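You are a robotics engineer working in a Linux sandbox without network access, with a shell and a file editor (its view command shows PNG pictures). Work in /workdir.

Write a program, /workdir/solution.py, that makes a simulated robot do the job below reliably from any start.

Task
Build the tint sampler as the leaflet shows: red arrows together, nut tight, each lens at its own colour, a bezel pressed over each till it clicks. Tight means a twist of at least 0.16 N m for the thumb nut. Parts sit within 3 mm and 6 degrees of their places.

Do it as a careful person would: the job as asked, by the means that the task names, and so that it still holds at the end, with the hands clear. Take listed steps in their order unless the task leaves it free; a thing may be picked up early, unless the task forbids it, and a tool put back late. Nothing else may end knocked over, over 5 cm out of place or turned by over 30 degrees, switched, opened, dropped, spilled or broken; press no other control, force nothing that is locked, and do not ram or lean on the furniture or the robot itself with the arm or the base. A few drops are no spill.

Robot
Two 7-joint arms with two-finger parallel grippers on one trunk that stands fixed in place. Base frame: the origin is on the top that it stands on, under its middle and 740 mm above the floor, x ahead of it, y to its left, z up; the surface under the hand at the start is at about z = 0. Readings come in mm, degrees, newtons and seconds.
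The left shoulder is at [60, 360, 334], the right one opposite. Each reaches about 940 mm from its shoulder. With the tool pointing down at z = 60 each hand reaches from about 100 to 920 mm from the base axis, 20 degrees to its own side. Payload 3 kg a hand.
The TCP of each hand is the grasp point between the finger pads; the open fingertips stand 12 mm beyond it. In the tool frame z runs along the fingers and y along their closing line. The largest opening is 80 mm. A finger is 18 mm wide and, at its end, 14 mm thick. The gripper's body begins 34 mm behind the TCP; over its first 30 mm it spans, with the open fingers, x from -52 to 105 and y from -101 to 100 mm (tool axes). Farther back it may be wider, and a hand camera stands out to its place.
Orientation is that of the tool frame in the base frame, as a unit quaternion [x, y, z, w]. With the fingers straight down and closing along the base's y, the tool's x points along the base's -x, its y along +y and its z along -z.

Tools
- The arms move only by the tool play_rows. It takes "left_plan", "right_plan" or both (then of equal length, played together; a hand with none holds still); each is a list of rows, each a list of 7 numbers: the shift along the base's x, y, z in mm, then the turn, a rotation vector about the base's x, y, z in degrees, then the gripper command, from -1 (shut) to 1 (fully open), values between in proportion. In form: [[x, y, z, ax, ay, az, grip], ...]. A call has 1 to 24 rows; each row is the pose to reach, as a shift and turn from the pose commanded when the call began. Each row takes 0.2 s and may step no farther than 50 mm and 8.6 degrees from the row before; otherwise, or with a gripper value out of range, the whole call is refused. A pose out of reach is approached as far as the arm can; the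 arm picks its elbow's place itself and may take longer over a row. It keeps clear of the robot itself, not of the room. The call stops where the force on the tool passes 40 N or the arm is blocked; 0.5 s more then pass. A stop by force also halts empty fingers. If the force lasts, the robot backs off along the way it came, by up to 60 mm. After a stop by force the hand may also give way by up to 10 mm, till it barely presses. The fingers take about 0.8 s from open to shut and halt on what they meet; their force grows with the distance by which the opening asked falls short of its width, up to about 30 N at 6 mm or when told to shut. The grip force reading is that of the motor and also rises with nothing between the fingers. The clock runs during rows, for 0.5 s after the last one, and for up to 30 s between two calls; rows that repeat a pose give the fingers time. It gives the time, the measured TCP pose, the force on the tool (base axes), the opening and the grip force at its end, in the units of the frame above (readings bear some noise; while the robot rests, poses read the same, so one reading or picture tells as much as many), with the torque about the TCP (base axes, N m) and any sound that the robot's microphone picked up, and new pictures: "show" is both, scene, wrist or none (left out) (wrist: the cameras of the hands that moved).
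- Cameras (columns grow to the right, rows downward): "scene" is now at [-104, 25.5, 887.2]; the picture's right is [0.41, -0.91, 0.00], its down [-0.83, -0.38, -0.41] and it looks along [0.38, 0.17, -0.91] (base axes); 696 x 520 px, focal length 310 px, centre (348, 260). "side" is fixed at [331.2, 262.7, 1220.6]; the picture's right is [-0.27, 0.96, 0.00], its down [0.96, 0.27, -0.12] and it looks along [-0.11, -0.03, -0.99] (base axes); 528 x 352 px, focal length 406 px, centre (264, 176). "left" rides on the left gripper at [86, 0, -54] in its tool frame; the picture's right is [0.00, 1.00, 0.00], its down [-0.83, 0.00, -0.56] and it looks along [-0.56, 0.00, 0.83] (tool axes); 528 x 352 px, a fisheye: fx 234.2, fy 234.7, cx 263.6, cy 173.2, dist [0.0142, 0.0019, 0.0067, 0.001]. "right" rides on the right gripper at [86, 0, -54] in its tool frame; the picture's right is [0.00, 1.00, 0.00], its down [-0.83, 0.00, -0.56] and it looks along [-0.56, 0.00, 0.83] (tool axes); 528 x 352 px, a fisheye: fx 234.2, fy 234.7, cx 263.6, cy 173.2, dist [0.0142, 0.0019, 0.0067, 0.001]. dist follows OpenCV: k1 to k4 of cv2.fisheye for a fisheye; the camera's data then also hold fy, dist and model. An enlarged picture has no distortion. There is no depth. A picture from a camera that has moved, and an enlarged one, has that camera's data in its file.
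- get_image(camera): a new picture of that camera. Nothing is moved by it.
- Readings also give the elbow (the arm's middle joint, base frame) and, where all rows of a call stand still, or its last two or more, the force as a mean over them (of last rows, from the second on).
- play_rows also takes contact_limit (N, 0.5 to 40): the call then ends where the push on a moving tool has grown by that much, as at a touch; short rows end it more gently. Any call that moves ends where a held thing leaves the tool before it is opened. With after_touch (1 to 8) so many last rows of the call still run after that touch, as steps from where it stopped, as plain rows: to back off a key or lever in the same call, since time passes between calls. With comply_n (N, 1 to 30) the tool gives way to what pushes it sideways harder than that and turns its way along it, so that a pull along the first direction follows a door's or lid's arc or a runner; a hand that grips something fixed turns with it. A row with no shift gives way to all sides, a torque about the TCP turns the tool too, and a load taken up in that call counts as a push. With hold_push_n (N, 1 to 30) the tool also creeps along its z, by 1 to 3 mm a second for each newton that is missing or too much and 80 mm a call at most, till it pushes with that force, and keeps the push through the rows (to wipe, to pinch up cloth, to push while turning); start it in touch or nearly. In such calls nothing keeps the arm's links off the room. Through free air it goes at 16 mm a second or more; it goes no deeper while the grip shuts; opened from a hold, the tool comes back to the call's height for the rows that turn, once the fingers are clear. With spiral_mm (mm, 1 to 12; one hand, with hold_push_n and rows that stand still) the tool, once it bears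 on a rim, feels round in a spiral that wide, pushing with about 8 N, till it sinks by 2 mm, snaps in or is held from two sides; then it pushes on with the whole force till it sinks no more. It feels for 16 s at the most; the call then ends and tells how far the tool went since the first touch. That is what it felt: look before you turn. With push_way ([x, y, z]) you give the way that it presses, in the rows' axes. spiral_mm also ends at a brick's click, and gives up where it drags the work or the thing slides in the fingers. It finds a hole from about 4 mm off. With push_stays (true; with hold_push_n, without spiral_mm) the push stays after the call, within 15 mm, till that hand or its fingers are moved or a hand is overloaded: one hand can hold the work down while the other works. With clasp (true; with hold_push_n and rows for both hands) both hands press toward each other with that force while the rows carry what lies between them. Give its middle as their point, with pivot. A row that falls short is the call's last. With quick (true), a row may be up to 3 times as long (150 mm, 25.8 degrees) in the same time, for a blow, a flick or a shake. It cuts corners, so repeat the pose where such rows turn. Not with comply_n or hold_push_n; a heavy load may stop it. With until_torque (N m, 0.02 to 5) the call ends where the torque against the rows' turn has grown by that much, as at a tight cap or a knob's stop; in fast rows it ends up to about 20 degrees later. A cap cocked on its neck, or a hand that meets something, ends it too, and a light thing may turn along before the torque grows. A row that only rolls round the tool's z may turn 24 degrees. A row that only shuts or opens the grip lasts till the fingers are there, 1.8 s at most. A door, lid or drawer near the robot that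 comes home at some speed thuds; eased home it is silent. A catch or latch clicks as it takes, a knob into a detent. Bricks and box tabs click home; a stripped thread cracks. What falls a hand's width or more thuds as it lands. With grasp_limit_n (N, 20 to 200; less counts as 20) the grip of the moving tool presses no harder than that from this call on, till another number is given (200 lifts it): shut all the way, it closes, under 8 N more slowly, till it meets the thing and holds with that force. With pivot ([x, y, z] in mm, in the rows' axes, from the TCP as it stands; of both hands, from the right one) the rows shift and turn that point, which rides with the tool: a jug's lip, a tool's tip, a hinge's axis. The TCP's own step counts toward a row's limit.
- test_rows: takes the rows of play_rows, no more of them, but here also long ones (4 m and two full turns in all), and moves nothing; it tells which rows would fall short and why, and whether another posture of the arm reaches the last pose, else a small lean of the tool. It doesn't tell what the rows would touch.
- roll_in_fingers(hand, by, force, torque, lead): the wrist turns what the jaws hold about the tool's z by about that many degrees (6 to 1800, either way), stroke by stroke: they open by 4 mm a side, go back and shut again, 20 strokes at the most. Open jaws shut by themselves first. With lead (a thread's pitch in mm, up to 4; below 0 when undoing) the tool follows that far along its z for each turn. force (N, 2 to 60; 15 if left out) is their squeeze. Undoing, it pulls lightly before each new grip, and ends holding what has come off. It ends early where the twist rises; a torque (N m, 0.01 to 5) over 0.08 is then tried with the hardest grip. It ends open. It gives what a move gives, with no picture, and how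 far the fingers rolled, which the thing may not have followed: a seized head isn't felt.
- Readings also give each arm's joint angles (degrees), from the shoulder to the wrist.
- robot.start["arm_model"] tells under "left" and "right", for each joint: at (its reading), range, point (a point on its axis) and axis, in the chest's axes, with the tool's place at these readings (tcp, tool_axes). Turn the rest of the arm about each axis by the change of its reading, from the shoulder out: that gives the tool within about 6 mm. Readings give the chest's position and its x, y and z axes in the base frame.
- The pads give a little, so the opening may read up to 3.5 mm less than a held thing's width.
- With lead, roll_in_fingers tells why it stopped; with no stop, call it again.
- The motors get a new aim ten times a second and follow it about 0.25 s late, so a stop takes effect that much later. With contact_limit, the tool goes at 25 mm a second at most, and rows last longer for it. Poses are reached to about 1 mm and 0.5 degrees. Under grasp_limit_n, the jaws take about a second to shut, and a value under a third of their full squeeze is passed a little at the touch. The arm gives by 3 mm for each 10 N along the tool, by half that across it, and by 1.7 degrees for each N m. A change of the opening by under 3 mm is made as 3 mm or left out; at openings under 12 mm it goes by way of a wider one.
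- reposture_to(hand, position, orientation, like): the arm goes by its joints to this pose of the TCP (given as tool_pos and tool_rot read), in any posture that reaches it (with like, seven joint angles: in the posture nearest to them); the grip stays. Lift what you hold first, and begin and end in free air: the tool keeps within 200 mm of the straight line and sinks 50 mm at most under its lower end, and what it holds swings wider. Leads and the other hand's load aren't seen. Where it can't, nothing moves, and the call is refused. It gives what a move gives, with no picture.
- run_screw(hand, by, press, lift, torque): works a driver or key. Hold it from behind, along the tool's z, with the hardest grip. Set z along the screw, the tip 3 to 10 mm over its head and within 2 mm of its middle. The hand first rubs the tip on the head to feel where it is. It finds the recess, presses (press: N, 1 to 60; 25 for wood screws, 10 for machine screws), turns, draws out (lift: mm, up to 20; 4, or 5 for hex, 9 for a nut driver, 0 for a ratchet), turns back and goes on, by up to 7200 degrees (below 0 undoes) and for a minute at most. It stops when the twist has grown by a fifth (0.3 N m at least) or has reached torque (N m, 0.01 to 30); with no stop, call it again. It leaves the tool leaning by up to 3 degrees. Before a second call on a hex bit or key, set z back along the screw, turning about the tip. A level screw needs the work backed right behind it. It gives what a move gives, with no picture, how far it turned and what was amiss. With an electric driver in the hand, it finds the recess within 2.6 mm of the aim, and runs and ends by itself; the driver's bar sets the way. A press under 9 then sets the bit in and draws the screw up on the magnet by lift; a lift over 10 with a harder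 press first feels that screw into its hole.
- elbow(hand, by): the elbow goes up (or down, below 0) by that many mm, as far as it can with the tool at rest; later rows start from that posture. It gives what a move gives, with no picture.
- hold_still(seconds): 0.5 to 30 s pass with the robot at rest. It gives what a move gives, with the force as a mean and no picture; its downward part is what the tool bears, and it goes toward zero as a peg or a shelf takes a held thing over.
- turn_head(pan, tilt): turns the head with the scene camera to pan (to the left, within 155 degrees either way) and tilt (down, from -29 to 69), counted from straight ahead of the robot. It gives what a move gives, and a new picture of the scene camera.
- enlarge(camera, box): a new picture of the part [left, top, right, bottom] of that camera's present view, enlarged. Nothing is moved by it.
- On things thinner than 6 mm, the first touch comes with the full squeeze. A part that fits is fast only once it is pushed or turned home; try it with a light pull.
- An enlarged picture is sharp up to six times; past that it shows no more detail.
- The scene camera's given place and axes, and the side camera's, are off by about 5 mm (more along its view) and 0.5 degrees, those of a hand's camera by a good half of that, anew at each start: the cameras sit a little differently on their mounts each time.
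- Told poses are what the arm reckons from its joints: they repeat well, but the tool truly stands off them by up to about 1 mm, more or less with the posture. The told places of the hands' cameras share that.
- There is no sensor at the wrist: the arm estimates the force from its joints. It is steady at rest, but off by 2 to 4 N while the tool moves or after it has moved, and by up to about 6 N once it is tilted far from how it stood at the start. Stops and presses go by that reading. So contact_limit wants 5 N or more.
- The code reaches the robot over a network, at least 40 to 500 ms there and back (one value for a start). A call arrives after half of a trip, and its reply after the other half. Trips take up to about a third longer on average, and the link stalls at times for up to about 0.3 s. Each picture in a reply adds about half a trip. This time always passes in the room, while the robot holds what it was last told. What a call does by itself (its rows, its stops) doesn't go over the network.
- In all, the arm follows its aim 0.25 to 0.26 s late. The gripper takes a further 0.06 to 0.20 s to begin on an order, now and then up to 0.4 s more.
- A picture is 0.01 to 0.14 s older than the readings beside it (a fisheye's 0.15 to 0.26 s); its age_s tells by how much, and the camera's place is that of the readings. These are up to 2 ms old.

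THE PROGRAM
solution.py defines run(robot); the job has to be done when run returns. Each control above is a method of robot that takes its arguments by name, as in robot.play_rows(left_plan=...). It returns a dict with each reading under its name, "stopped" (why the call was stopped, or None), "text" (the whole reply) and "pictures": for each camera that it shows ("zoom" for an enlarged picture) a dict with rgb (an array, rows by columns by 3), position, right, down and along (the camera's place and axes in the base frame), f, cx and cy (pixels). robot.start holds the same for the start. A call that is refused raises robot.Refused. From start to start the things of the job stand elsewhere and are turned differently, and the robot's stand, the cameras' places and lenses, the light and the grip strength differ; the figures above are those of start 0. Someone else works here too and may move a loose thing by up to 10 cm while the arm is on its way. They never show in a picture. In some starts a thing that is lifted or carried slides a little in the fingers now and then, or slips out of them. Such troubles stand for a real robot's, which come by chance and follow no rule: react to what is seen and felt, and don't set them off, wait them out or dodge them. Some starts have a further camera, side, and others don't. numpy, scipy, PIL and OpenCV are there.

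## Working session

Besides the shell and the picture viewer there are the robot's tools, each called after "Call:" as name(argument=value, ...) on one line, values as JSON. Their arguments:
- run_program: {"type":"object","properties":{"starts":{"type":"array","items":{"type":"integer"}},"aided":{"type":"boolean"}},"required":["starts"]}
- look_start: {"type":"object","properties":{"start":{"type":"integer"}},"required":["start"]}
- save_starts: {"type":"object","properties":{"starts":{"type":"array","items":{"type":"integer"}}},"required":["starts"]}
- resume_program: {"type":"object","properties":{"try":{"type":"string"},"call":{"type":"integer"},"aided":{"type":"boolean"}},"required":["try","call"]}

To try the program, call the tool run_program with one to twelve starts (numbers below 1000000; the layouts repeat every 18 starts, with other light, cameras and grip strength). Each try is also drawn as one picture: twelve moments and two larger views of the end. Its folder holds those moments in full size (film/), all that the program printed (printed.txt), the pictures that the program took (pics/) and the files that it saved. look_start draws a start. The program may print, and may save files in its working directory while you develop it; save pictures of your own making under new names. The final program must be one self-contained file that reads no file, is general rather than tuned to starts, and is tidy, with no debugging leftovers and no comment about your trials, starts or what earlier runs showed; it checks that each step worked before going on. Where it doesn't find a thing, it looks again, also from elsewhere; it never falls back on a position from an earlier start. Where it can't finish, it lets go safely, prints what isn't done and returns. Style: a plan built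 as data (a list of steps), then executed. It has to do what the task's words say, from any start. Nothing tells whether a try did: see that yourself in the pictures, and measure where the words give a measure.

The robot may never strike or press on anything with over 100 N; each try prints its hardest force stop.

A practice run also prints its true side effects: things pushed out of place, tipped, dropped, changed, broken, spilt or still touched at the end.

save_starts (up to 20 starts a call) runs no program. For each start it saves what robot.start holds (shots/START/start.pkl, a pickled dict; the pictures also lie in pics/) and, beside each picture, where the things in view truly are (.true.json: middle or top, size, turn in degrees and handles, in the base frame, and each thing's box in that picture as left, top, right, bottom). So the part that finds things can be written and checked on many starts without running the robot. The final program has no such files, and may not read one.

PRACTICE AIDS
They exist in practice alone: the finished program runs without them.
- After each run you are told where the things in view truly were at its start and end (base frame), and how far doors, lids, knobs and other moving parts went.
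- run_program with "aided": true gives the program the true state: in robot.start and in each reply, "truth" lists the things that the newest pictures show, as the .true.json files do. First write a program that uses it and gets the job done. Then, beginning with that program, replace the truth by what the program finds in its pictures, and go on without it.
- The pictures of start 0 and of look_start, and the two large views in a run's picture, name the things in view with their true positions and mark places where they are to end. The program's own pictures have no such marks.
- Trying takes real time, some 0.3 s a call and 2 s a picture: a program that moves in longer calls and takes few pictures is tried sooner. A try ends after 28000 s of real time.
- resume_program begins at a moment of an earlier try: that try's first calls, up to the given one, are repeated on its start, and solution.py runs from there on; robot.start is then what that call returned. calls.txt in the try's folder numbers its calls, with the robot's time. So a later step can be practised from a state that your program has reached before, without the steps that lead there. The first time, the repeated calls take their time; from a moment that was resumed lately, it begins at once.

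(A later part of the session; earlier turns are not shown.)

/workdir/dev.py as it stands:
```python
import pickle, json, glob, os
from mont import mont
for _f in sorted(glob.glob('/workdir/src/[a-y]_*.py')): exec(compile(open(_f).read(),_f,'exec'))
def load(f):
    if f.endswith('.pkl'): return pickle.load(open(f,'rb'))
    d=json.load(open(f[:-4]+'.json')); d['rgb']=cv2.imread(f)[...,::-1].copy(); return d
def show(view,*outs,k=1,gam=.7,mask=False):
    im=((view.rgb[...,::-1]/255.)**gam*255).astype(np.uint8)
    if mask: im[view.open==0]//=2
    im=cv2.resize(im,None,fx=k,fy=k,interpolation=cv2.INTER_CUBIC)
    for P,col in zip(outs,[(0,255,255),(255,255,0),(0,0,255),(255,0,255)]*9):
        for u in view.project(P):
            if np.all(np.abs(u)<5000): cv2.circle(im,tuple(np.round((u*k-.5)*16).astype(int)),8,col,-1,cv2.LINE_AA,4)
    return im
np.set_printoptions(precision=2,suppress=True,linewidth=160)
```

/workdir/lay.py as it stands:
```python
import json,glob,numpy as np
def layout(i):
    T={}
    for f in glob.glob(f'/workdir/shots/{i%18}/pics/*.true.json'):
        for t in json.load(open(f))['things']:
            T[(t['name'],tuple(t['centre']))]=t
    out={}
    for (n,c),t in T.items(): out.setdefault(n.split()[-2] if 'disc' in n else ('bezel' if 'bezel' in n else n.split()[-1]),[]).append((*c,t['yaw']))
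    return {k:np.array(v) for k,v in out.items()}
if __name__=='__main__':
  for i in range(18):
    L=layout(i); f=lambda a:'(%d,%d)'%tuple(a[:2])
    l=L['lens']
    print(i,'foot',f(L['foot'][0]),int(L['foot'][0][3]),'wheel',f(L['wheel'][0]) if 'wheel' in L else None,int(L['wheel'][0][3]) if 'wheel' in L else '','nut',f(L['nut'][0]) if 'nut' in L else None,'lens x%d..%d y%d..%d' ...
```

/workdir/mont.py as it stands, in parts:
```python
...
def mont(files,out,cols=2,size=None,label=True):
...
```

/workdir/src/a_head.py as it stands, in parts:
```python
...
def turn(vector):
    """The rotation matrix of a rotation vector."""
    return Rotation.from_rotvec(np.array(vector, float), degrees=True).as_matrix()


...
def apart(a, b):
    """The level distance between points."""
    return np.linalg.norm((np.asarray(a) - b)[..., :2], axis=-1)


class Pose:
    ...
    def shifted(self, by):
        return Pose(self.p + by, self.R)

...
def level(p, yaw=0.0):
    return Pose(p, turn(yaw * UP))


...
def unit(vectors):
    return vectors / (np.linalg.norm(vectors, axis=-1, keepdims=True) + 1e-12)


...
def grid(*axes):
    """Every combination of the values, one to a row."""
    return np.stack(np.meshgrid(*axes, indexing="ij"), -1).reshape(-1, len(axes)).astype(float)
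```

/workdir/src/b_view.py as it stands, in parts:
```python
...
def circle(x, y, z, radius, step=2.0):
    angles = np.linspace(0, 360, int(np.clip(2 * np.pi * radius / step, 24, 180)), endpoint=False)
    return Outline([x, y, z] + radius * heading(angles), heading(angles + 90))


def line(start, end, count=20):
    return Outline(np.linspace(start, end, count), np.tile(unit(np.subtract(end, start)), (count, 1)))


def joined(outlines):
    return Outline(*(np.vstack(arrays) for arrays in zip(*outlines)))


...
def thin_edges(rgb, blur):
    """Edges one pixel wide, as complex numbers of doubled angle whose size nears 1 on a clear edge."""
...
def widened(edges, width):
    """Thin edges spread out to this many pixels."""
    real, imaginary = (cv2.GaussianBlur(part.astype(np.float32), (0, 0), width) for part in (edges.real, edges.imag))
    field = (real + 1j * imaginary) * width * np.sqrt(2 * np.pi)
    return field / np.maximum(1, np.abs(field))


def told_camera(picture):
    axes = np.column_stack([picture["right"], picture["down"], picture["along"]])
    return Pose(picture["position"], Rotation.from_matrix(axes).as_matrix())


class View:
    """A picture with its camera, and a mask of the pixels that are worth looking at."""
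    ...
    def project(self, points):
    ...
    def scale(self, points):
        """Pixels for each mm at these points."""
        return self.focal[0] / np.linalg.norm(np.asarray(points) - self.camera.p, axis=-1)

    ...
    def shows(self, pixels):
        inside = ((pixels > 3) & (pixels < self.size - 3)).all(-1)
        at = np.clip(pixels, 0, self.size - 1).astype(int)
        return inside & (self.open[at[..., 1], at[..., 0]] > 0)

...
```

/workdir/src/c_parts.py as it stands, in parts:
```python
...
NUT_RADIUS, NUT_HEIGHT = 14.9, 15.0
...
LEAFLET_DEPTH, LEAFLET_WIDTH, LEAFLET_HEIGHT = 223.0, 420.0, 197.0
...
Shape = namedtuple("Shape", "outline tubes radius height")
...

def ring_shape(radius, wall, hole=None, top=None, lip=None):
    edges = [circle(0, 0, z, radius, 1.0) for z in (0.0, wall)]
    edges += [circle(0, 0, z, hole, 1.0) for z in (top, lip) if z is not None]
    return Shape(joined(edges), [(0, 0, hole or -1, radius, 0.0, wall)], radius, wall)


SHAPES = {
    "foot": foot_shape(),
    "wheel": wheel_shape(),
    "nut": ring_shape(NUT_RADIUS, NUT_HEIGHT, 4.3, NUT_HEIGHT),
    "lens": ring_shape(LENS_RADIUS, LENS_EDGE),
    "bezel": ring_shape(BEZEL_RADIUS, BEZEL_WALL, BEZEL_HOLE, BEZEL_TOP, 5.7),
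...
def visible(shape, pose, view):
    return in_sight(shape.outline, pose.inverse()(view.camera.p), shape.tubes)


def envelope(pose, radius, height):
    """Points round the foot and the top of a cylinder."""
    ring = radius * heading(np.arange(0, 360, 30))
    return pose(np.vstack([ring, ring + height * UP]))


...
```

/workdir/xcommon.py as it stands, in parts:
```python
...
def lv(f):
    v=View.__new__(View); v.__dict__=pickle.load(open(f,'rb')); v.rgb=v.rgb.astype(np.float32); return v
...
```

Call:
run_program(starts=[22,25,26,27,29,30,33])

```text
start 22: the program ran to its end; ended at 22 s after 24 calls; force stops 0; side effects: none; picture: runs/022_start22/film.png
truly, at the start (base frame, mm): sampler foot middle [340.0, 180.0, 29.0], turned -90.0 degrees; lens wheel middle [263.0, 585.0, 12.0], turned -98.0 degrees; tinted lens disc middle [300.0, -85.0, 23.0], turned -90.0 degrees; tinted lens disc middle [227.0, -153.0, 23.0], turned -80.0 degrees; tinted lens disc middle [303.0, -230.0, 23.0], turned -97.0 degrees; tinted lens disc middle [236.0, -10.0, 23.0], turned -85.0 degrees; tinted lens disc middle [230.0, -225.0, 23.0], turned -90.0 degrees; tinted lens disc middle [305.0, -154.0, 23.0], turned -97.0 degrees; tinted lens disc middle [234.0, -91.0, 23.0], turned -92.0 degrees; tinted lens disc middle [296.0, -8.0, 23.0], turned -86.0 degrees; thumb nut middle [333.0, 392.0, 8.0], turned 131.0 degrees; bezel ring middle [355.0, -367.0, 5.0], turned 36.0 degrees; bezel ring middle [112.0, 82.0, 5.0], turned -118.0 degrees; bezel ring middle [658.0, -192.0, 5.0], turned -105.0 degrees; bezel ring middle [381.0, -235.0, 5.0], turned -115.0 degrees; bezel ring middle [394.0, -1.0, 5.0], turned 47.0 degrees
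truly, at the end (base frame, mm): sampler foot middle [340.0, 180.0, 29.0], turned -90.0 degrees; lens wheel middle [263.0, 585.0, 12.0], turned -98.0 degrees; tinted lens disc middle [300.0, -85.0, 23.0], turned -90.0 degrees; tinted lens disc middle [227.0, -153.0, 23.0], turned -80.0 degrees; tinted lens disc middle [303.0, -230.0, 23.0], turned -97.0 degrees; tinted lens disc middle [236.0, -10.0, 23.0], turned -85.0 degrees; tinted lens disc middle [230.0, -225.0, 23.0], turned -90.0 degrees; tinted lens disc middle [305.0, -154.0, 23.0], turned -97.0 degrees; tinted lens disc middle [234.0, -91.0, 23.0], turned -92.0 degrees; tinted lens disc middle [296.0, -8.0, 23.0], turned -86.0 degrees; thumb nut middle [333.0, 392.0, 8.0], turned 131.0 degrees; bezel ring middle [355.0, -367.0, 5.0], turned 36.0 degrees; bezel ring middle [112.0, 82.0, 5.0], turned -118.0 degrees; bezel ring middle [658.0, -192.0, 5.0], turned -105.0 degrees; bezel ring middle [381.0, -235.0, 5.0], turned -115.0 degrees; bezel ring middle [394.0, -1.0, 5.0], turned 47.0 degrees
[(True, [86.9, -4.4, -54.3]), (True, [84.9, 0.3, -59.6])]

start 25: the program ran to its end; ended at 23 s after 24 calls; force stops 0; side effects: none; picture: runs/022_start25/film.png
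truly, at the start (base frame, mm): sampler foot middle [393.0, 170.0, 29.0], turned 90.0 degrees; lens wheel middle [273.0, 562.0, 12.0], turned 17.0 degrees; tinted lens disc middle [295.0, -79.0, 23.0], turned -89.0 degrees; tinted lens disc middle [238.0, -149.0, 23.0], turned -86.0 degrees; tinted lens disc middle [300.0, -225.0, 23.0], turned -90.0 degrees; tinted lens disc middle [234.0, -10.0, 23.0], turned -95.0 degrees; tinted lens disc middle [234.0, -226.0, 23.0], turned -105.0 degrees; tinted lens disc middle [306.0, -152.0, 23.0], turned -92.0 degrees; tinted lens disc middle [223.0, -86.0, 23.0], turned -89.0 degrees; tinted lens disc middle [305.0, -14.0, 23.0], turned -88.0 degrees; thumb nut middle [489.0, 484.0, 8.0], turned 23.0 degrees; bezel ring middle [375.0, 0.0, 5.0], turned -90.0 degrees; bezel ring middle [195.0, 184.0, 5.0], turned 103.0 degrees; bezel ring middle [412.0, -90.0, 5.0], turned 119.0 degrees; bezel ring middle [94.0, -165.0, 5.0], turned 93.0 degrees; bezel ring middle [629.0, -211.0, 5.0], turned -156.0 degrees
truly, at the end (base frame, mm): sampler foot middle [393.0, 170.0, 29.0], turned 90.0 degrees; lens wheel middle [273.0, 562.0, 12.0], turned 17.0 degrees; tinted lens disc middle [295.0, -79.0, 23.0], turned -89.0 degrees; tinted lens disc middle [238.0, -149.0, 23.0], turned -86.0 degrees; tinted lens disc middle [300.0, -225.0, 23.0], turned -90.0 degrees; tinted lens disc middle [234.0, -10.0, 23.0], turned -95.0 degrees; tinted lens disc middle [234.0, -226.0, 23.0], turned -105.0 degrees; tinted lens disc middle [306.0, -152.0, 23.0], turned -92.0 degrees; tinted lens disc middle [223.0, -86.0, 23.0], turned -89.0 degrees; tinted lens disc middle [305.0, -14.0, 23.0], turned -88.0 degrees; thumb nut middle [489.0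, 484.0, 8.0], turned 23.0 degrees; bezel ring middle [375.0, 0.0, 5.0], turned -90.0 degrees; bezel ring middle [195.0, 184.0, 5.0], turned 103.0 degrees; bezel ring middle [412.0, -90.0, 5.0], turned 119.0 degrees; bezel ring middle [94.0, -165.0, 5.0], turned 93.0 degrees; bezel ring middle [629.0, -211.0, 5.0], turned -156.0 degrees
[(True, [86.7, 0.0, -53.1]), (True, [84.4, -2.9, -54.0])]

start 26: the program ran to its end; ended at 24 s after 23 calls; force stops 0; side effects: none; picture: runs/022_start26/film.png
truly, at the start (base frame, mm): sampler foot middle [248.0, 257.0, 29.0], turned -91.0 degrees; lens wheel middle [178.0, 681.0, 12.0], turned 8.0 degrees; tinted lens disc middle [205.0, 8.0, 23.0], turned -95.0 degrees; tinted lens disc middle [140.0, -62.0, 23.0], turned -96.0 degrees; tinted lens disc middle [200.0, -125.0, 23.0], turned -90.0 degrees; tinted lens disc middle [124.0, 77.0, 23.0], turned -86.0 degrees; tinted lens disc middle [126.0, -123.0, 23.0], turned -90.0 degrees; tinted lens disc middle [205.0, -61.0, 23.0], turned -85.0 degrees; tinted lens disc middle [130.0, 15.0, 23.0], turned -90.0 degrees; tinted lens disc middle [196.0, 79.0, 23.0], turned -99.0 degrees; thumb nut middle [274.0, 473.0, 8.0], turned 99.0 degrees; bezel ring middle [423.0, 54.0, 5.0], turned -24.0 degrees; bezel ring middle [254.0, -19.0, 5.0], turned 93.0 degrees; bezel ring middle [-32.0, 162.0, 5.0], turned -119.0 degrees; bezel ring middle [288.0, -110.0, 5.0], turned -87.0 degrees; bezel ring middle [334.0, -30.0, 5.0], turned -77.0 degrees
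truly, at the end (base frame, mm): sampler foot middle [248.0, 257.0, 29.0], turned -91.0 degrees; lens wheel middle [178.0, 681.0, 12.0], turned 8.0 degrees; tinted lens disc middle [205.0, 8.0, 23.0], turned -95.0 degrees; tinted lens disc middle [140.0, -62.0, 23.0], turned -96.0 degrees; tinted lens disc middle [200.0, -125.0, 23.0], turned -90.0 degrees; tinted lens disc middle [124.0, 77.0, 23.0], turned -86.0 degrees; tinted lens disc middle [126.0, -123.0, 23.0], turned -90.0 degrees; tinted lens disc middle [205.0, -61.0, 23.0], turned -85.0 degrees; tinted lens disc middle [130.0, 15.0, 23.0], turned -90.0 degrees; tinted lens disc middle [196.0, 79.0, 23.0], turned -99.0 degrees; thumb nut middle [274.0, 473.0, 8.0], turned 99.0 degrees; bezel ring middle [423.0, 54.0, 5.0], turned -24.0 degrees; bezel ring middle [254.0, -19.0, 5.0], turned 93.0 degrees; bezel ring middle [-32.0, 162.0, 5.0], turned -119.0 degrees; bezel ring middle [288.0, -110.0, 5.0], turned -87.0 degrees; bezel ring middle [334.0, -30.0, 5.0], turned -77.0 degrees
[(True, [88.3, -2.0, -55.6]), (True, [88.1, 0.8, -57.7])]

start 27: the program ran to its end; ended at 29 s after 23 calls; force stops 0; side effects: none; picture: runs/022_start27/film.png
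truly, at the start (base frame, mm): sampler foot middle [290.0, -270.0, 29.0], turned -90.0 degrees; lens wheel middle [286.0, 71.0, 12.0], turned 87.0 degrees; tinted lens disc middle [253.0, -534.0, 23.0], turned -92.0 degrees; tinted lens disc middle [186.0, -600.0, 23.0], turned -83.0 degrees; tinted lens disc middle [250.0, -675.0, 23.0], turned -90.0 degrees; tinted lens disc middle [174.0, -458.0, 23.0], turned -91.0 degrees; tinted lens disc middle [180.0, -675.0, 23.0], turned -90.0 degrees; tinted lens disc middle [250.0, -605.0, 23.0], turned -90.0 degrees; tinted lens disc middle [184.0, -541.0, 23.0], turned -87.0 degrees; tinted lens disc middle [245.0, -465.0, 23.0], turned -97.0 degrees; thumb nut middle [482.0, -105.0, 8.0], turned 17.0 degrees; bezel ring middle [-1.0, -491.0, 5.0], turned -45.0 degrees; bezel ring middle [487.0, -507.0, 5.0], turned 173.0 degrees; bezel ring middle [42.0, -707.0, 5.0], turned 94.0 degrees; bezel ring middle [327.0, -476.0, 5.0], turned -61.0 degrees; bezel ring middle [411.0, -476.0, 5.0], turned -93.0 degrees
truly, at the end (base frame, mm): sampler foot middle [290.0, -270.0, 29.0], turned -90.0 degrees; lens wheel middle [286.0, 71.0, 12.0], turned 87.0 degrees; tinted lens disc middle [253.0, -534.0, 23.0], turned -92.0 degrees; tinted lens disc middle [186.0, -600.0, 23.0], turned -83.0 degrees; tinted lens disc middle [250.0, -675.0, 23.0], turned -90.0 degrees; tinted lens disc middle [174.0, -458.0, 23.0], turned -91.0 degrees; tinted lens disc middle [180.0, -675.0, 23.0], turned -90.0 degrees; tinted lens disc middle [250.0, -605.0, 23.0], turned -90.0 degrees; tinted lens disc middle [184.0, -541.0, 23.0], turned -87.0 degrees; tinted lens disc middle [245.0, -465.0, 23.0], turned -97.0 degrees; thumb nut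 middle [482.0, -105.0, 8.0], turned 17.0 degrees; bezel ring middle [-1.0, -491.0, 5.0], turned -45.0 degrees; bezel ring middle [487.0, -507.0, 5.0], turned 173.0 degrees; bezel ring middle [42.0, -707.0, 5.0], turned 94.0 degrees; bezel ring middle [327.0, -476.0, 5.0], turned -61.0 degrees; bezel ring middle [411.0, -476.0, 5.0], turned -93.0 degrees
[(True, [92.5, -1.9, -54.3]), (True, [88.4, 0.4, -57.5])]

start 29: the program ran to its end; ended at 22 s after 24 calls; force stops 0; side effects: none; picture: runs/022_start29/film.png
truly, at the start (base frame, mm): sampler foot middle [340.0, 166.0, 29.0], turned -95.0 degrees; lens wheel middle [270.0, 515.0, 12.0], turned -165.0 degrees; tinted lens disc middle [293.0, -80.0, 23.0], turned -92.0 degrees; tinted lens disc middle [234.0, -151.0, 23.0], turned -94.0 degrees; tinted lens disc middle [300.0, -225.0, 23.0], turned -90.0 degrees; tinted lens disc middle [229.0, -12.0, 23.0], turned -92.0 degrees; tinted lens disc middle [230.0, -225.0, 23.0], turned -90.0 degrees; tinted lens disc middle [294.0, -147.0, 23.0], turned -91.0 degrees; tinted lens disc middle [227.0, -92.0, 23.0], turned -89.0 degrees; tinted lens disc middle [305.0, -8.0, 23.0], turned -88.0 degrees; thumb nut middle [459.0, 430.0, 8.0], turned 53.0 degrees; bezel ring middle [513.0, -168.0, 5.0], turned 84.0 degrees; bezel ring middle [576.0, -259.0, 5.0], turned -15.0 degrees; bezel ring middle [366.0, -92.0, 5.0], turned 9.0 degrees; bezel ring middle [69.0, -214.0, 5.0], turned -1.0 degrees; bezel ring middle [128.0, -75.0, 5.0], turned 4.0 degrees
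truly, at the end (base frame, mm): sampler foot middle [340.0, 166.0, 29.0], turned -95.0 degrees; lens wheel middle [270.0, 515.0, 12.0], turned -165.0 degrees; tinted lens disc middle [293.0, -80.0, 23.0], turned -92.0 degrees; tinted lens disc middle [234.0, -151.0, 23.0], turned -94.0 degrees; tinted lens disc middle [300.0, -225.0, 23.0], turned -90.0 degrees; tinted lens disc middle [229.0, -12.0, 23.0], turned -92.0 degrees; tinted lens disc middle [230.0, -225.0, 23.0], turned -90.0 degrees; tinted lens disc middle [294.0, -147.0, 23.0], turned -91.0 degrees; tinted lens disc middle [227.0, -92.0, 23.0], turned -89.0 degrees; tinted lens disc middle [305.0, -8.0, 23.0], turned -88.0 degrees; thumb nut middle [459.0, 430.0, 8.0], turned 53.0 degrees; bezel ring middle [513.0, -168.0, 5.0], turned 84.0 degrees; bezel ring middle [576.0, -259.0, 5.0], turned -15.0 degrees; bezel ring middle [366.0, -92.0, 5.0], turned 9.0 degrees; bezel ring middle [69.0, -214.0, 5.0], turned -1.0 degrees; bezel ring middle [128.0, -75.0, 5.0], turned 4.0 degrees
[(True, [85.6, 1.7, -53.8]), (True, [83.2, 0.4, -55.5])]

start 30: the program ran to its end; ended at 26 s after 23 calls; force stops 0; side effects: none; picture: runs/022_start30/film.png
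truly, at the start (base frame, mm): sampler foot middle [275.0, 165.0, 29.0], turned 179.0 degrees; lens wheel middle [326.0, 532.0, 12.0], turned -108.0 degrees; tinted lens disc middle [300.0, -85.0, 23.0], turned -90.0 degrees; tinted lens disc middle [230.0, -155.0, 23.0], turned -90.0 degrees; tinted lens disc middle [297.0, -230.0, 23.0], turned -82.0 degrees; tinted lens disc middle [230.0, -18.0, 23.0], turned -87.0 degrees; tinted lens disc middle [230.0, -225.0, 23.0], turned -90.0 degrees; tinted lens disc middle [300.0, -155.0, 23.0], turned -90.0 degrees; tinted lens disc middle [230.0, -85.0, 23.0], turned -90.0 degrees; tinted lens disc middle [303.0, -12.0, 23.0], turned -88.0 degrees; thumb nut middle [472.0, 300.0, 8.0], turned -116.0 degrees; bezel ring middle [467.0, -28.0, 5.0], turned -126.0 degrees; bezel ring middle [565.0, -147.0, 5.0], turned 142.0 degrees; bezel ring middle [463.0, -153.0, 5.0], turned 62.0 degrees; bezel ring middle [247.0, -325.0, 5.0], turned -6.0 degrees; bezel ring middle [457.0, 126.0, 5.0], turned -129.0 degrees
truly, at the end (base frame, mm): sampler foot middle [275.0, 165.0, 29.0], turned 179.0 degrees; lens wheel middle [326.0, 532.0, 12.0], turned -108.0 degrees; tinted lens disc middle [300.0, -85.0, 23.0], turned -90.0 degrees; tinted lens disc middle [230.0, -155.0, 23.0], turned -90.0 degrees; tinted lens disc middle [297.0, -230.0, 23.0], turned -82.0 degrees; tinted lens disc middle [230.0, -18.0, 23.0], turned -87.0 degrees; tinted lens disc middle [230.0, -225.0, 23.0], turned -90.0 degrees; tinted lens disc middle [300.0, -155.0, 23.0], turned -90.0 degrees; tinted lens disc middle [230.0, -85.0, 23.0], turned -90.0 degrees; tinted lens disc middle [303.0, -12.0, 23.0], turned -88.0 degrees; thumb nut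 middle [472.0, 300.0, 8.0], turned -116.0 degrees; bezel ring middle [467.0, -28.0, 5.0], turned -126.0 degrees; bezel ring middle [565.0, -147.0, 5.0], turned 142.0 degrees; bezel ring middle [463.0, -153.0, 5.0], turned 62.0 degrees; bezel ring middle [247.0, -325.0, 5.0], turned -6.0 degrees; bezel ring middle [457.0, 126.0, 5.0], turned -129.0 degrees
[(True, [83.3, -0.0, -55.5]), (True, [86.5, -2.6, -54.5])]

start 33: the program ran to its end; ended at 31 s after 24 calls; force stops 0; side effects: none; picture: runs/022_start33/film.png
truly, at the start (base frame, mm): sampler foot middle [297.0, 261.0, 29.0], turned -93.0 degrees; lens wheel middle [353.0, 638.0, 12.0], turned 158.0 degrees; tinted lens disc middle [304.0, 17.0, 23.0], turned -85.0 degrees; tinted lens disc middle [233.0, -52.0, 23.0], turned -86.0 degrees; tinted lens disc middle [300.0, -125.0, 23.0], turned -90.0 degrees; tinted lens disc middle [230.0, 85.0, 23.0], turned -90.0 degrees; tinted lens disc middle [230.0, -125.0, 23.0], turned -90.0 degrees; tinted lens disc middle [293.0, -60.0, 23.0], turned -84.0 degrees; tinted lens disc middle [237.0, 10.0, 23.0], turned -98.0 degrees; tinted lens disc middle [297.0, 90.0, 23.0], turned -88.0 degrees; thumb nut middle [469.0, 359.0, 8.0], turned 132.0 degrees; bezel ring middle [417.0, 64.0, 5.0], turned -43.0 degrees; bezel ring middle [454.0, -207.0, 5.0], turned -151.0 degrees; bezel ring middle [314.0, -244.0, 5.0], turned -1.0 degrees; bezel ring middle [476.0, -45.0, 5.0], turned -166.0 degrees; bezel ring middle [592.0, -79.0, 5.0], turned -136.0 degrees
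truly, at the end (base frame, mm): sampler foot middle [297.0, 261.0, 29.0], turned -93.0 degrees; lens wheel middle [353.0, 638.0, 12.0], turned 158.0 degrees; tinted lens disc middle [304.0, 17.0, 23.0], turned -85.0 degrees; tinted lens disc middle [233.0, -52.0, 23.0], turned -86.0 degrees; tinted lens disc middle [300.0, -125.0, 23.0], turned -90.0 degrees; tinted lens disc middle [230.0, 85.0, 23.0], turned -90.0 degrees; tinted lens disc middle [230.0, -125.0, 23.0], turned -90.0 degrees; tinted lens disc middle [293.0, -60.0, 23.0], turned -84.0 degrees; tinted lens disc middle [237.0, 10.0, 23.0], turned -98.0 degrees; tinted lens disc middle [297.0, 90.0, 23.0], turned -88.0 degrees; thumb nut middle [469.0, 359.0, 8.0], turned 132.0 degrees; bezel ring middle [417.0, 64.0, 5.0], turned -43.0 degrees; bezel ring middle [454.0, -207.0, 5.0], turned -151.0 degrees; bezel ring middle [314.0, -244.0, 5.0], turned -1.0 degrees; bezel ring middle [476.0, -45.0, 5.0], turned -166.0 degrees; bezel ring middle [592.0, -79.0, 5.0], turned -136.0 degrees
[(True, [85.7, 1.8, -54.5]), (True, [87.0, -1.9, -54.3])]
```

```bash
cd /workdir; cat > t2.py <<'E'
exec(open('xcommon.py').read())
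ims=[show(lv(f'runs/022_start{n}/{k}.pkl'),gam=1) for n,k in ((26,'s'),(27,'s'),(29,'s'),(26,'s2'),(26,'s1'),(27,'s0'),(27,'r'),(27,'r0'),(26,'l0'))]
mont(ims,'v/a.png',3,600)
E
python3 t2.py
```

```text
(no output)
```

View /workdir/v/a.png

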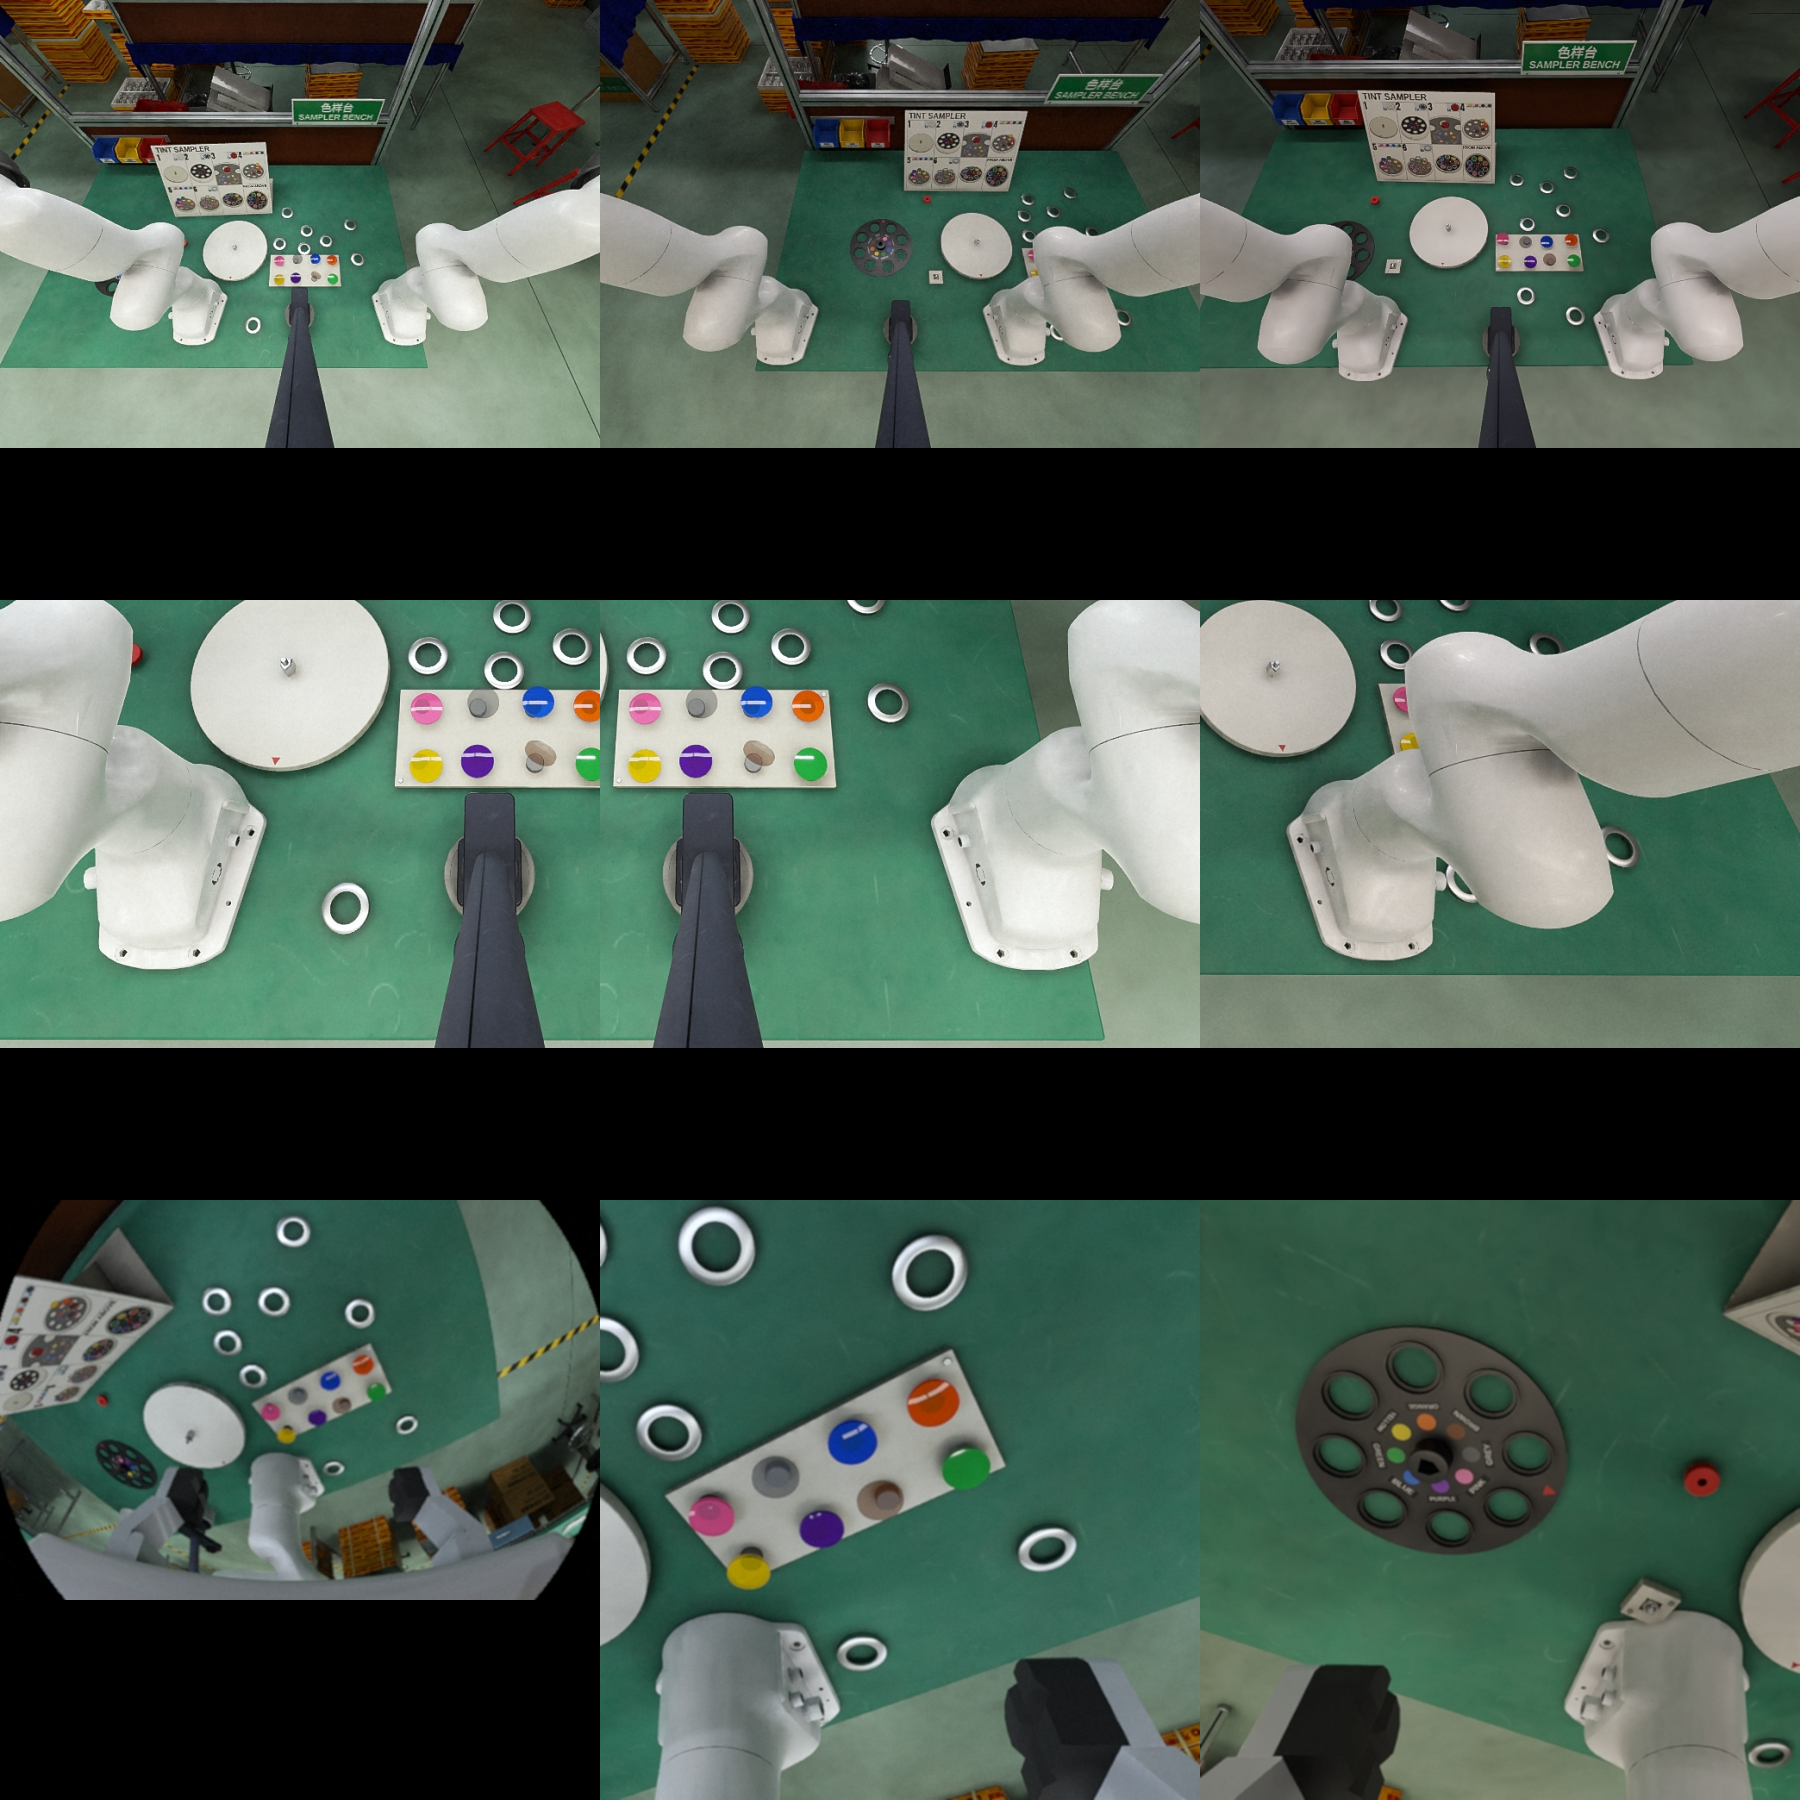

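```bash
cd /workdir; python3 - <<'E'
import json,glob
for i in range(18):
    S=set()
    for f in glob.glob(f'shots/{i}/pics/*.true.json'):
        for t in json.load(open(f))['things']:
            if t['tilt']: S.add((t['name'],tuple(t['centre']),t['tilt'],tuple(t['foot_top_z'])))
    if S: print(i,S)
E
cat > t2.py <<'E'
exec(open('xcommon.py').read())
ims=[]
for f,P in (('022_start26/s1',(140,-62,23)),('022_start26/r',(140,-62,23)),('022_start26/s2',(140,-62,23)),('022_start27/r0',(174,-458,23)),('022_start25/s1',(238,-149,23)),('022_start25/s1',(223,-86,23))):
    v=lv(f'runs/{f}.pkl'); u=v.project(np.array(P,float)).astype(int); r=int(60*v.scale(P)); im=show(v,gam=.8)[max(0,u[1]-r):u[1]+r,max(0,u[0]-r):u[0]+r]; ims.append(im)
p=load('shots/8/pics/000_scene.png'); v=View(p,told_camera(p)); u=v.project(np.array([140,-62,23.])).astype(int); ims.append(show(v)[u[1]-22:u[1]+22,u[0]-22:u[0]+22])
mont(ims,'v/a.png',4,400)
E
python3 t2.py
```

```text
8 {('tinted lens disc', (140.0, -62.0, 23.0), 40, (2.0, 43.0))}
```

View /workdir/v/a.png

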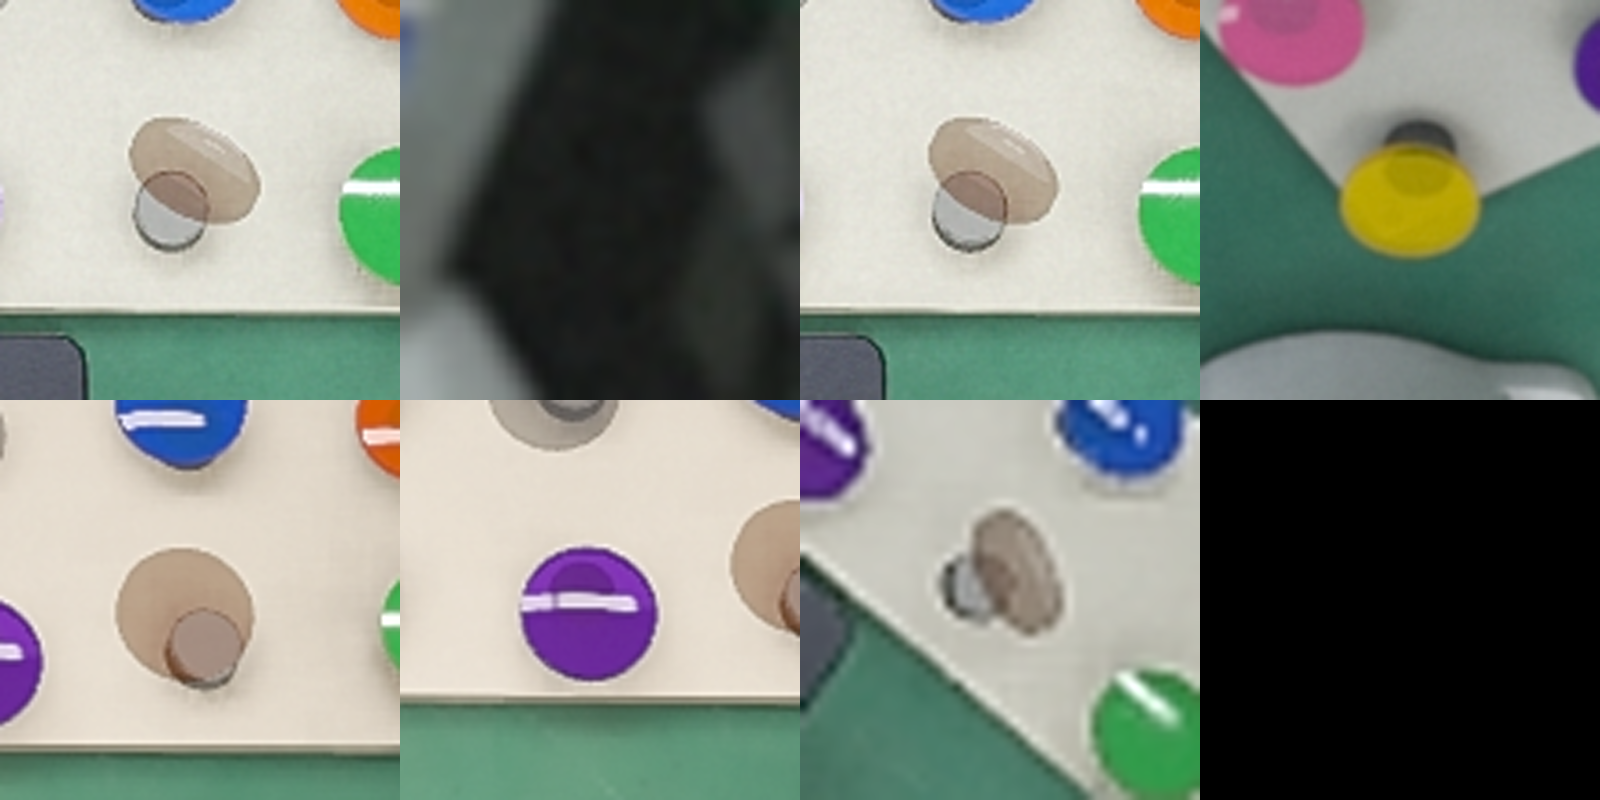

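```bash
cd /workdir; cat > src/d_find.py <<'E'
# ---------------------------------------------------------------- finding things

def spots(view, shape, lies, centre, reach):
    """Where a shape best matches the edges within reach of a point: Fits, the best first.

    lies are the poses, at x = y = 0, in which it may lie. The search runs in the picture as it would look from above.
    """
    centre, eye = np.array([*centre[:2], lies[0].p[2] + shape.height]), view.camera.p
    step = min(3.0, shape.radius / 20)
    half = int((reach + 1.4 * shape.radius) / step)
    offsets = step * np.arange(-half, half + 1)
    pixels = view.project(centre + grid(offsets, offsets, [0])).reshape(len(offsets), -1, 2)
    zoom = step * view.scale(centre)
    rgb = cv2.remap(cv2.GaussianBlur(view.rgb, (0, 0), 0.35 * zoom), (pixels - 0.5).astype(np.float32), None, cv2.INTER_LINEAR)
    field = widened(thin_edges(rgb, max(1.0, 0.7 / zoom)) * view.shows(pixels), 1.2)

    def flattened(points):
        return (eye + (points - eye) * (centre[2] - eye[2]) / (points[:, 2:] - eye[2]) - centre)[:, :2] / step

    found = []
    for lie in lies:
        growth = (centre[2] - eye[2]) / (lie.p[2] + shape.height - eye[2])
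        pose = lie.shifted((eye + (centre - eye) / growth) * [1, 1, 0])
        outline = visible(shape, pose, view)
        points = flattened(pose(outline.points))
        along = unit(flattened(pose(outline.points + 0.1 * outline.tangents)) - points)
        size = int(np.abs(points).max()) + 1
        pattern = np.zeros((2 * size + 1, 2 * size + 1), complex)
        np.add.at(pattern, tuple(np.round(points).astype(int).T + size), (along[:, 0] - 1j * along[:, 1]) ** 2 / len(points))
        scores = sum(cv2.filter2D(part(field).astype(np.float32), -1, part(pattern), borderType=cv2.BORDER_CONSTANT)
                     for part in (np.real, np.imag))
        for row, column in np.argwhere((scores == maximum_filter(scores, 15)) & (scores > 0.2)):
            shift = np.array([offsets[row], offsets[column], 0.0])
            if np.abs(shift).max() <= reach:
                found.append(Fit(pose.shifted(shift / growth), float(scores[row, column])))
    distinct = []
    for spot in sorted(found, key=lambda spot: -spot.support)[:200]:
        if all(apart(spot.pose.p, other.pose.p) > shape.radius for other in distinct):
            distinct.append(spot)
    return distinct


E
python3 - <<'E'
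s=open('/workdir/src/c_parts.py').read()
s=s.replace('''def ring_shape(radius, wall, hole=None, top=None, lip=None):
    edges = [circle(0, 0, z, radius, 1.0) for z in (0.0, wall)]
''','''def leaflet_shape(share):
    """The lower share of the sloping leaflet, whose frame lies in the middle of its lower edge."""
    corners = np.array([[share, -0.5, share], [0, -0.5, 0], [0, 0.5, 0], [share, 0.5, share]])
    corners *= [LEAFLET_DEPTH, LEAFLET_WIDTH, LEAFLET_HEIGHT]
    return Shape(joined([line(a, b, 60) for a, b in zip(corners, corners[1:])]), [], LEAFLET_WIDTH / 2, 0.0)


def ring_shape(radius, wall, hole=None, top=None, lip=None, waist=0.0):
    edges = [circle(0, 0, z, radius, 1.0) for z in (waist, wall)]
''')
s=s.replace('''    "nut": ring_shape(NUT_RADIUS, NUT_HEIGHT, 4.3, NUT_HEIGHT),''','''    "leaflet": leaflet_shape(0.5),
    "nut": ring_shape(NUT_RADIUS, NUT_HEIGHT, 4.3, NUT_HEIGHT, waist=6.2),''')
open('/workdir/src/c_parts.py','w').write(s)
E
cat > t4.py <<'E'
exec(open('xcommon.py').read())
from lay import layout
import time
D=sorted(glob.glob('runs/02[012]_start*'))
for d in D:
    n=int(d.split('start')[1]); L=layout(n); v=lv(d+'/s.pkl'); t=time.time(); o=[]
    for kind,lies in (('foot',[level([0,0,0])]),('wheel',[level([0,0,0],a) for a in range(0,45,5)]),('leaflet',[level([0,0,0],a) for a in range(-12,13,3)])):
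        S=spots(v,SHAPES[kind],lies,[500 if kind=='leaflet' else 320,0,0],700)
        o.append(kind+' '+' '.join('(%d,%d|%d) %.2f'%(*s.pose.p[:2],s.pose.yaw,s.support) for s in S[:3]))
    print(n,L['foot'][0][:2],L['wheel'][0][:2],'%.1fs'%(time.time()-t),*o,sep=' | ')
E
python3 t4.py
```

```text
20 | [340. 180.] | [403. 507.] | 0.8s | foot (353,180|0) 0.88 (95,582|0) 0.37 (80,-564|0) 0.31 | wheel (422,507|0) 0.49 | leaflet (566,171|6) 0.52 (803,-276|-3) 0.49 (1157,-456|-3) 0.43
18 | [290. 230.] | [211. 591.] | 0.8s | foot (296,225|0) 0.86 (80,-576|0) 0.37 (899,-369|0) 0.36 | wheel  | leaflet (-106,-261|0) 0.55 (758,-108|0) 0.51 (1178,369|0) 0.49
22 | [340. 180.] | [263. 585.] | 0.8s | foot (341,171|0) 0.83 (68,570|0) 0.40 (59,-594|0) 0.36 | wheel  | leaflet (536,138|3) 0.57 (803,-309|0) 0.50 (1190,84|0) 0.50
25 | [393. 170.] | [273. 562.] | 0.8s | foot (395,174|0) 0.87 (71,576|0) 0.39 (65,-555|0) 0.38 | wheel  | leaflet (530,210|12) 0.48 (1139,111|0) 0.46 (1196,-117|-12) 0.43
26 | [248. 257.] | [178. 681.] | 0.8s | foot (260,255|0) 0.86 (89,-555|0) 0.35 (92,564|0) 0.32 | wheel  | leaflet (-148,237|0) 0.51 (1025,-183|0) 0.50 (707,-51|0) 0.49
27 | [ 290. -270.] | [286.  71.] | 0.8s | foot (290,-273|0) 0.85 (71,573|0) 0.37 (857,297|0) 0.36 | wheel (287,69|40) 0.64 | leaflet (755,192|0) 0.63 (1178,-171|0) 0.63 (1160,354|0) 0.59
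29 | [340. 166.] | [270. 515.] | 0.8s | foot (350,165|0) 0.89 (83,555|0) 0.38 (92,-561|0) 0.37 | wheel (278,510|15) 0.25 | leaflet (1178,-327|0) 0.52 (524,222|12) 0.49 (1193,111|0) 0.47
30 | [275. 165.] | [326. 532.] | 0.9s | foot (284,159|0) 0.88 (83,561|0) 0.37 (77,-573|0) 0.37 | wheel (338,528|25) 0.28 | leaflet (557,138|-3) 0.58 (1193,93|0) 0.50 (1169,-330|0) 0.45
33 | [297. 261.] | [353. 638.] | 0.8s | foot (299,264|0) 0.87 (74,567|0) 0.36 (86,-561|0) 0.34 | wheel (347,639|25) 0.29 (320,-18|0) 0.23 | leaflet (1157,-168|0) 0.59 (803,-147|0) 0.55 (506,264|12) 0.46
```

```bash
cd /workdir; python3 - <<'E'
s=open('/workdir/src/c_parts.py').read()
a=s.index('def leaflet_shape'); b=s.index('def ring_shape')
s=s[:a]+s[b:]
s=s.replace('''    "leaflet": leaflet_shape(0.5),
''','')
s=s.replace('''def envelope(''','''def leaflet_border(margin):
    """Points round the sloping leaflet, this far outside its edge; its frame lies in the middle of its lower edge."""
    slope = np.array([LEAFLET_DEPTH, 0.0, LEAFLET_HEIGHT])
    low, high, side = -margin * unit(slope), slope + margin * unit(slope), np.array([0, LEAFLET_WIDTH / 2 + margin, 0])
    corners = [low - side, low + side, high + side, high - side]
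    return np.vstack([np.linspace(corners[k - 1], corners[k], 12) for k in range(4)])


def envelope(''')
open('/workdir/src/c_parts.py','w').write(s)
E
cat >> src/d_find.py <<'E'
def find_leaflet(view):
    """The leaflet is the sloping sheet that is whiter than all that lies round it."""
    white = cv2.GaussianBlur(view.rgb.min(2), (0, 0), 1.5) / np.percentile(view.rgb.min(2), 95)
    best = np.array([500.0, 0.0, 0.0])
    for reach, step in (([250, 650, 30], [14, 14, 5]), ([15, 15, 5], [3, 3, 1])):
        tries = best + grid(*(np.arange(-r, r + 1, s) for r, s in zip(reach, step)))
        axes, places = turn(tries[:, 2:] * UP).transpose(0, 2, 1), tries[:, None] * [1, 1, 0]
        pixels = (view.project(leaflet_border(margin) @ axes + places) for margin in (-9, 9))
        inside, outside = (white[at[..., 1], at[..., 0]] for at in (np.clip(at, 0, view.size - 1).astype(int) for at in pixels))
        scores = np.clip(inside - outside, -0.4, 0.4).mean(1)
        best = tries[scores.argmax()]
    return Fit(level(best * [1, 1, 0], best[2]), float(scores.max() / 0.4))


E
cat > t4.py <<'E'
exec(open('xcommon.py').read())
from lay import layout
import time
D=sorted(glob.glob('runs/02[012]_start*')); ims=[]
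for d in D:
    n=int(d.split('start')[1]); L=layout(n); v=lv(d+'/s.pkl'); t=time.time(); o=[]
    f=find_leaflet(v); print(n,f.pose.p,f.pose.yaw,f.support,time.time()-t)
    u=v.project(f.pose([110,0,100])).astype(int); ims.append(show(v,f.pose(leaflet_border(0)),k=2)[max(0,2*u[1]-150):2*u[1]+170,2*u[0]-240:2*u[0]+240])
mont(ims,'v/a.png',3)
E
python3 t4.py
```

```text
20 [575. 171.   0.] 0.0 0.7930899262428284 0.4416329860687256
18 [516. 305.  -0.] -2.0 0.8058801889419556 0.2829272747039795
22 [544. 137.   0.] 0.0 0.7020794749259949 0.2673664093017578
25 [577. 218.   0.] 0.0 0.7475963234901428 0.2736186981201172
26 [421. 333.   0.] 2.0 0.8333227634429932 0.2805664539337158
27 [ 541. -230.   -0.] -1.0 0.7019692659378052 0.2715167999267578
29 [555. 235.  -0.] -2.0 0.8177968859672546 0.27929186820983887
30 [561. 131.  -0.] -4.0 0.7847270965576172 0.36101269721984863
33 [530. 271.   0.] 0.0 0.8381014466285706 0.268383264541626
```

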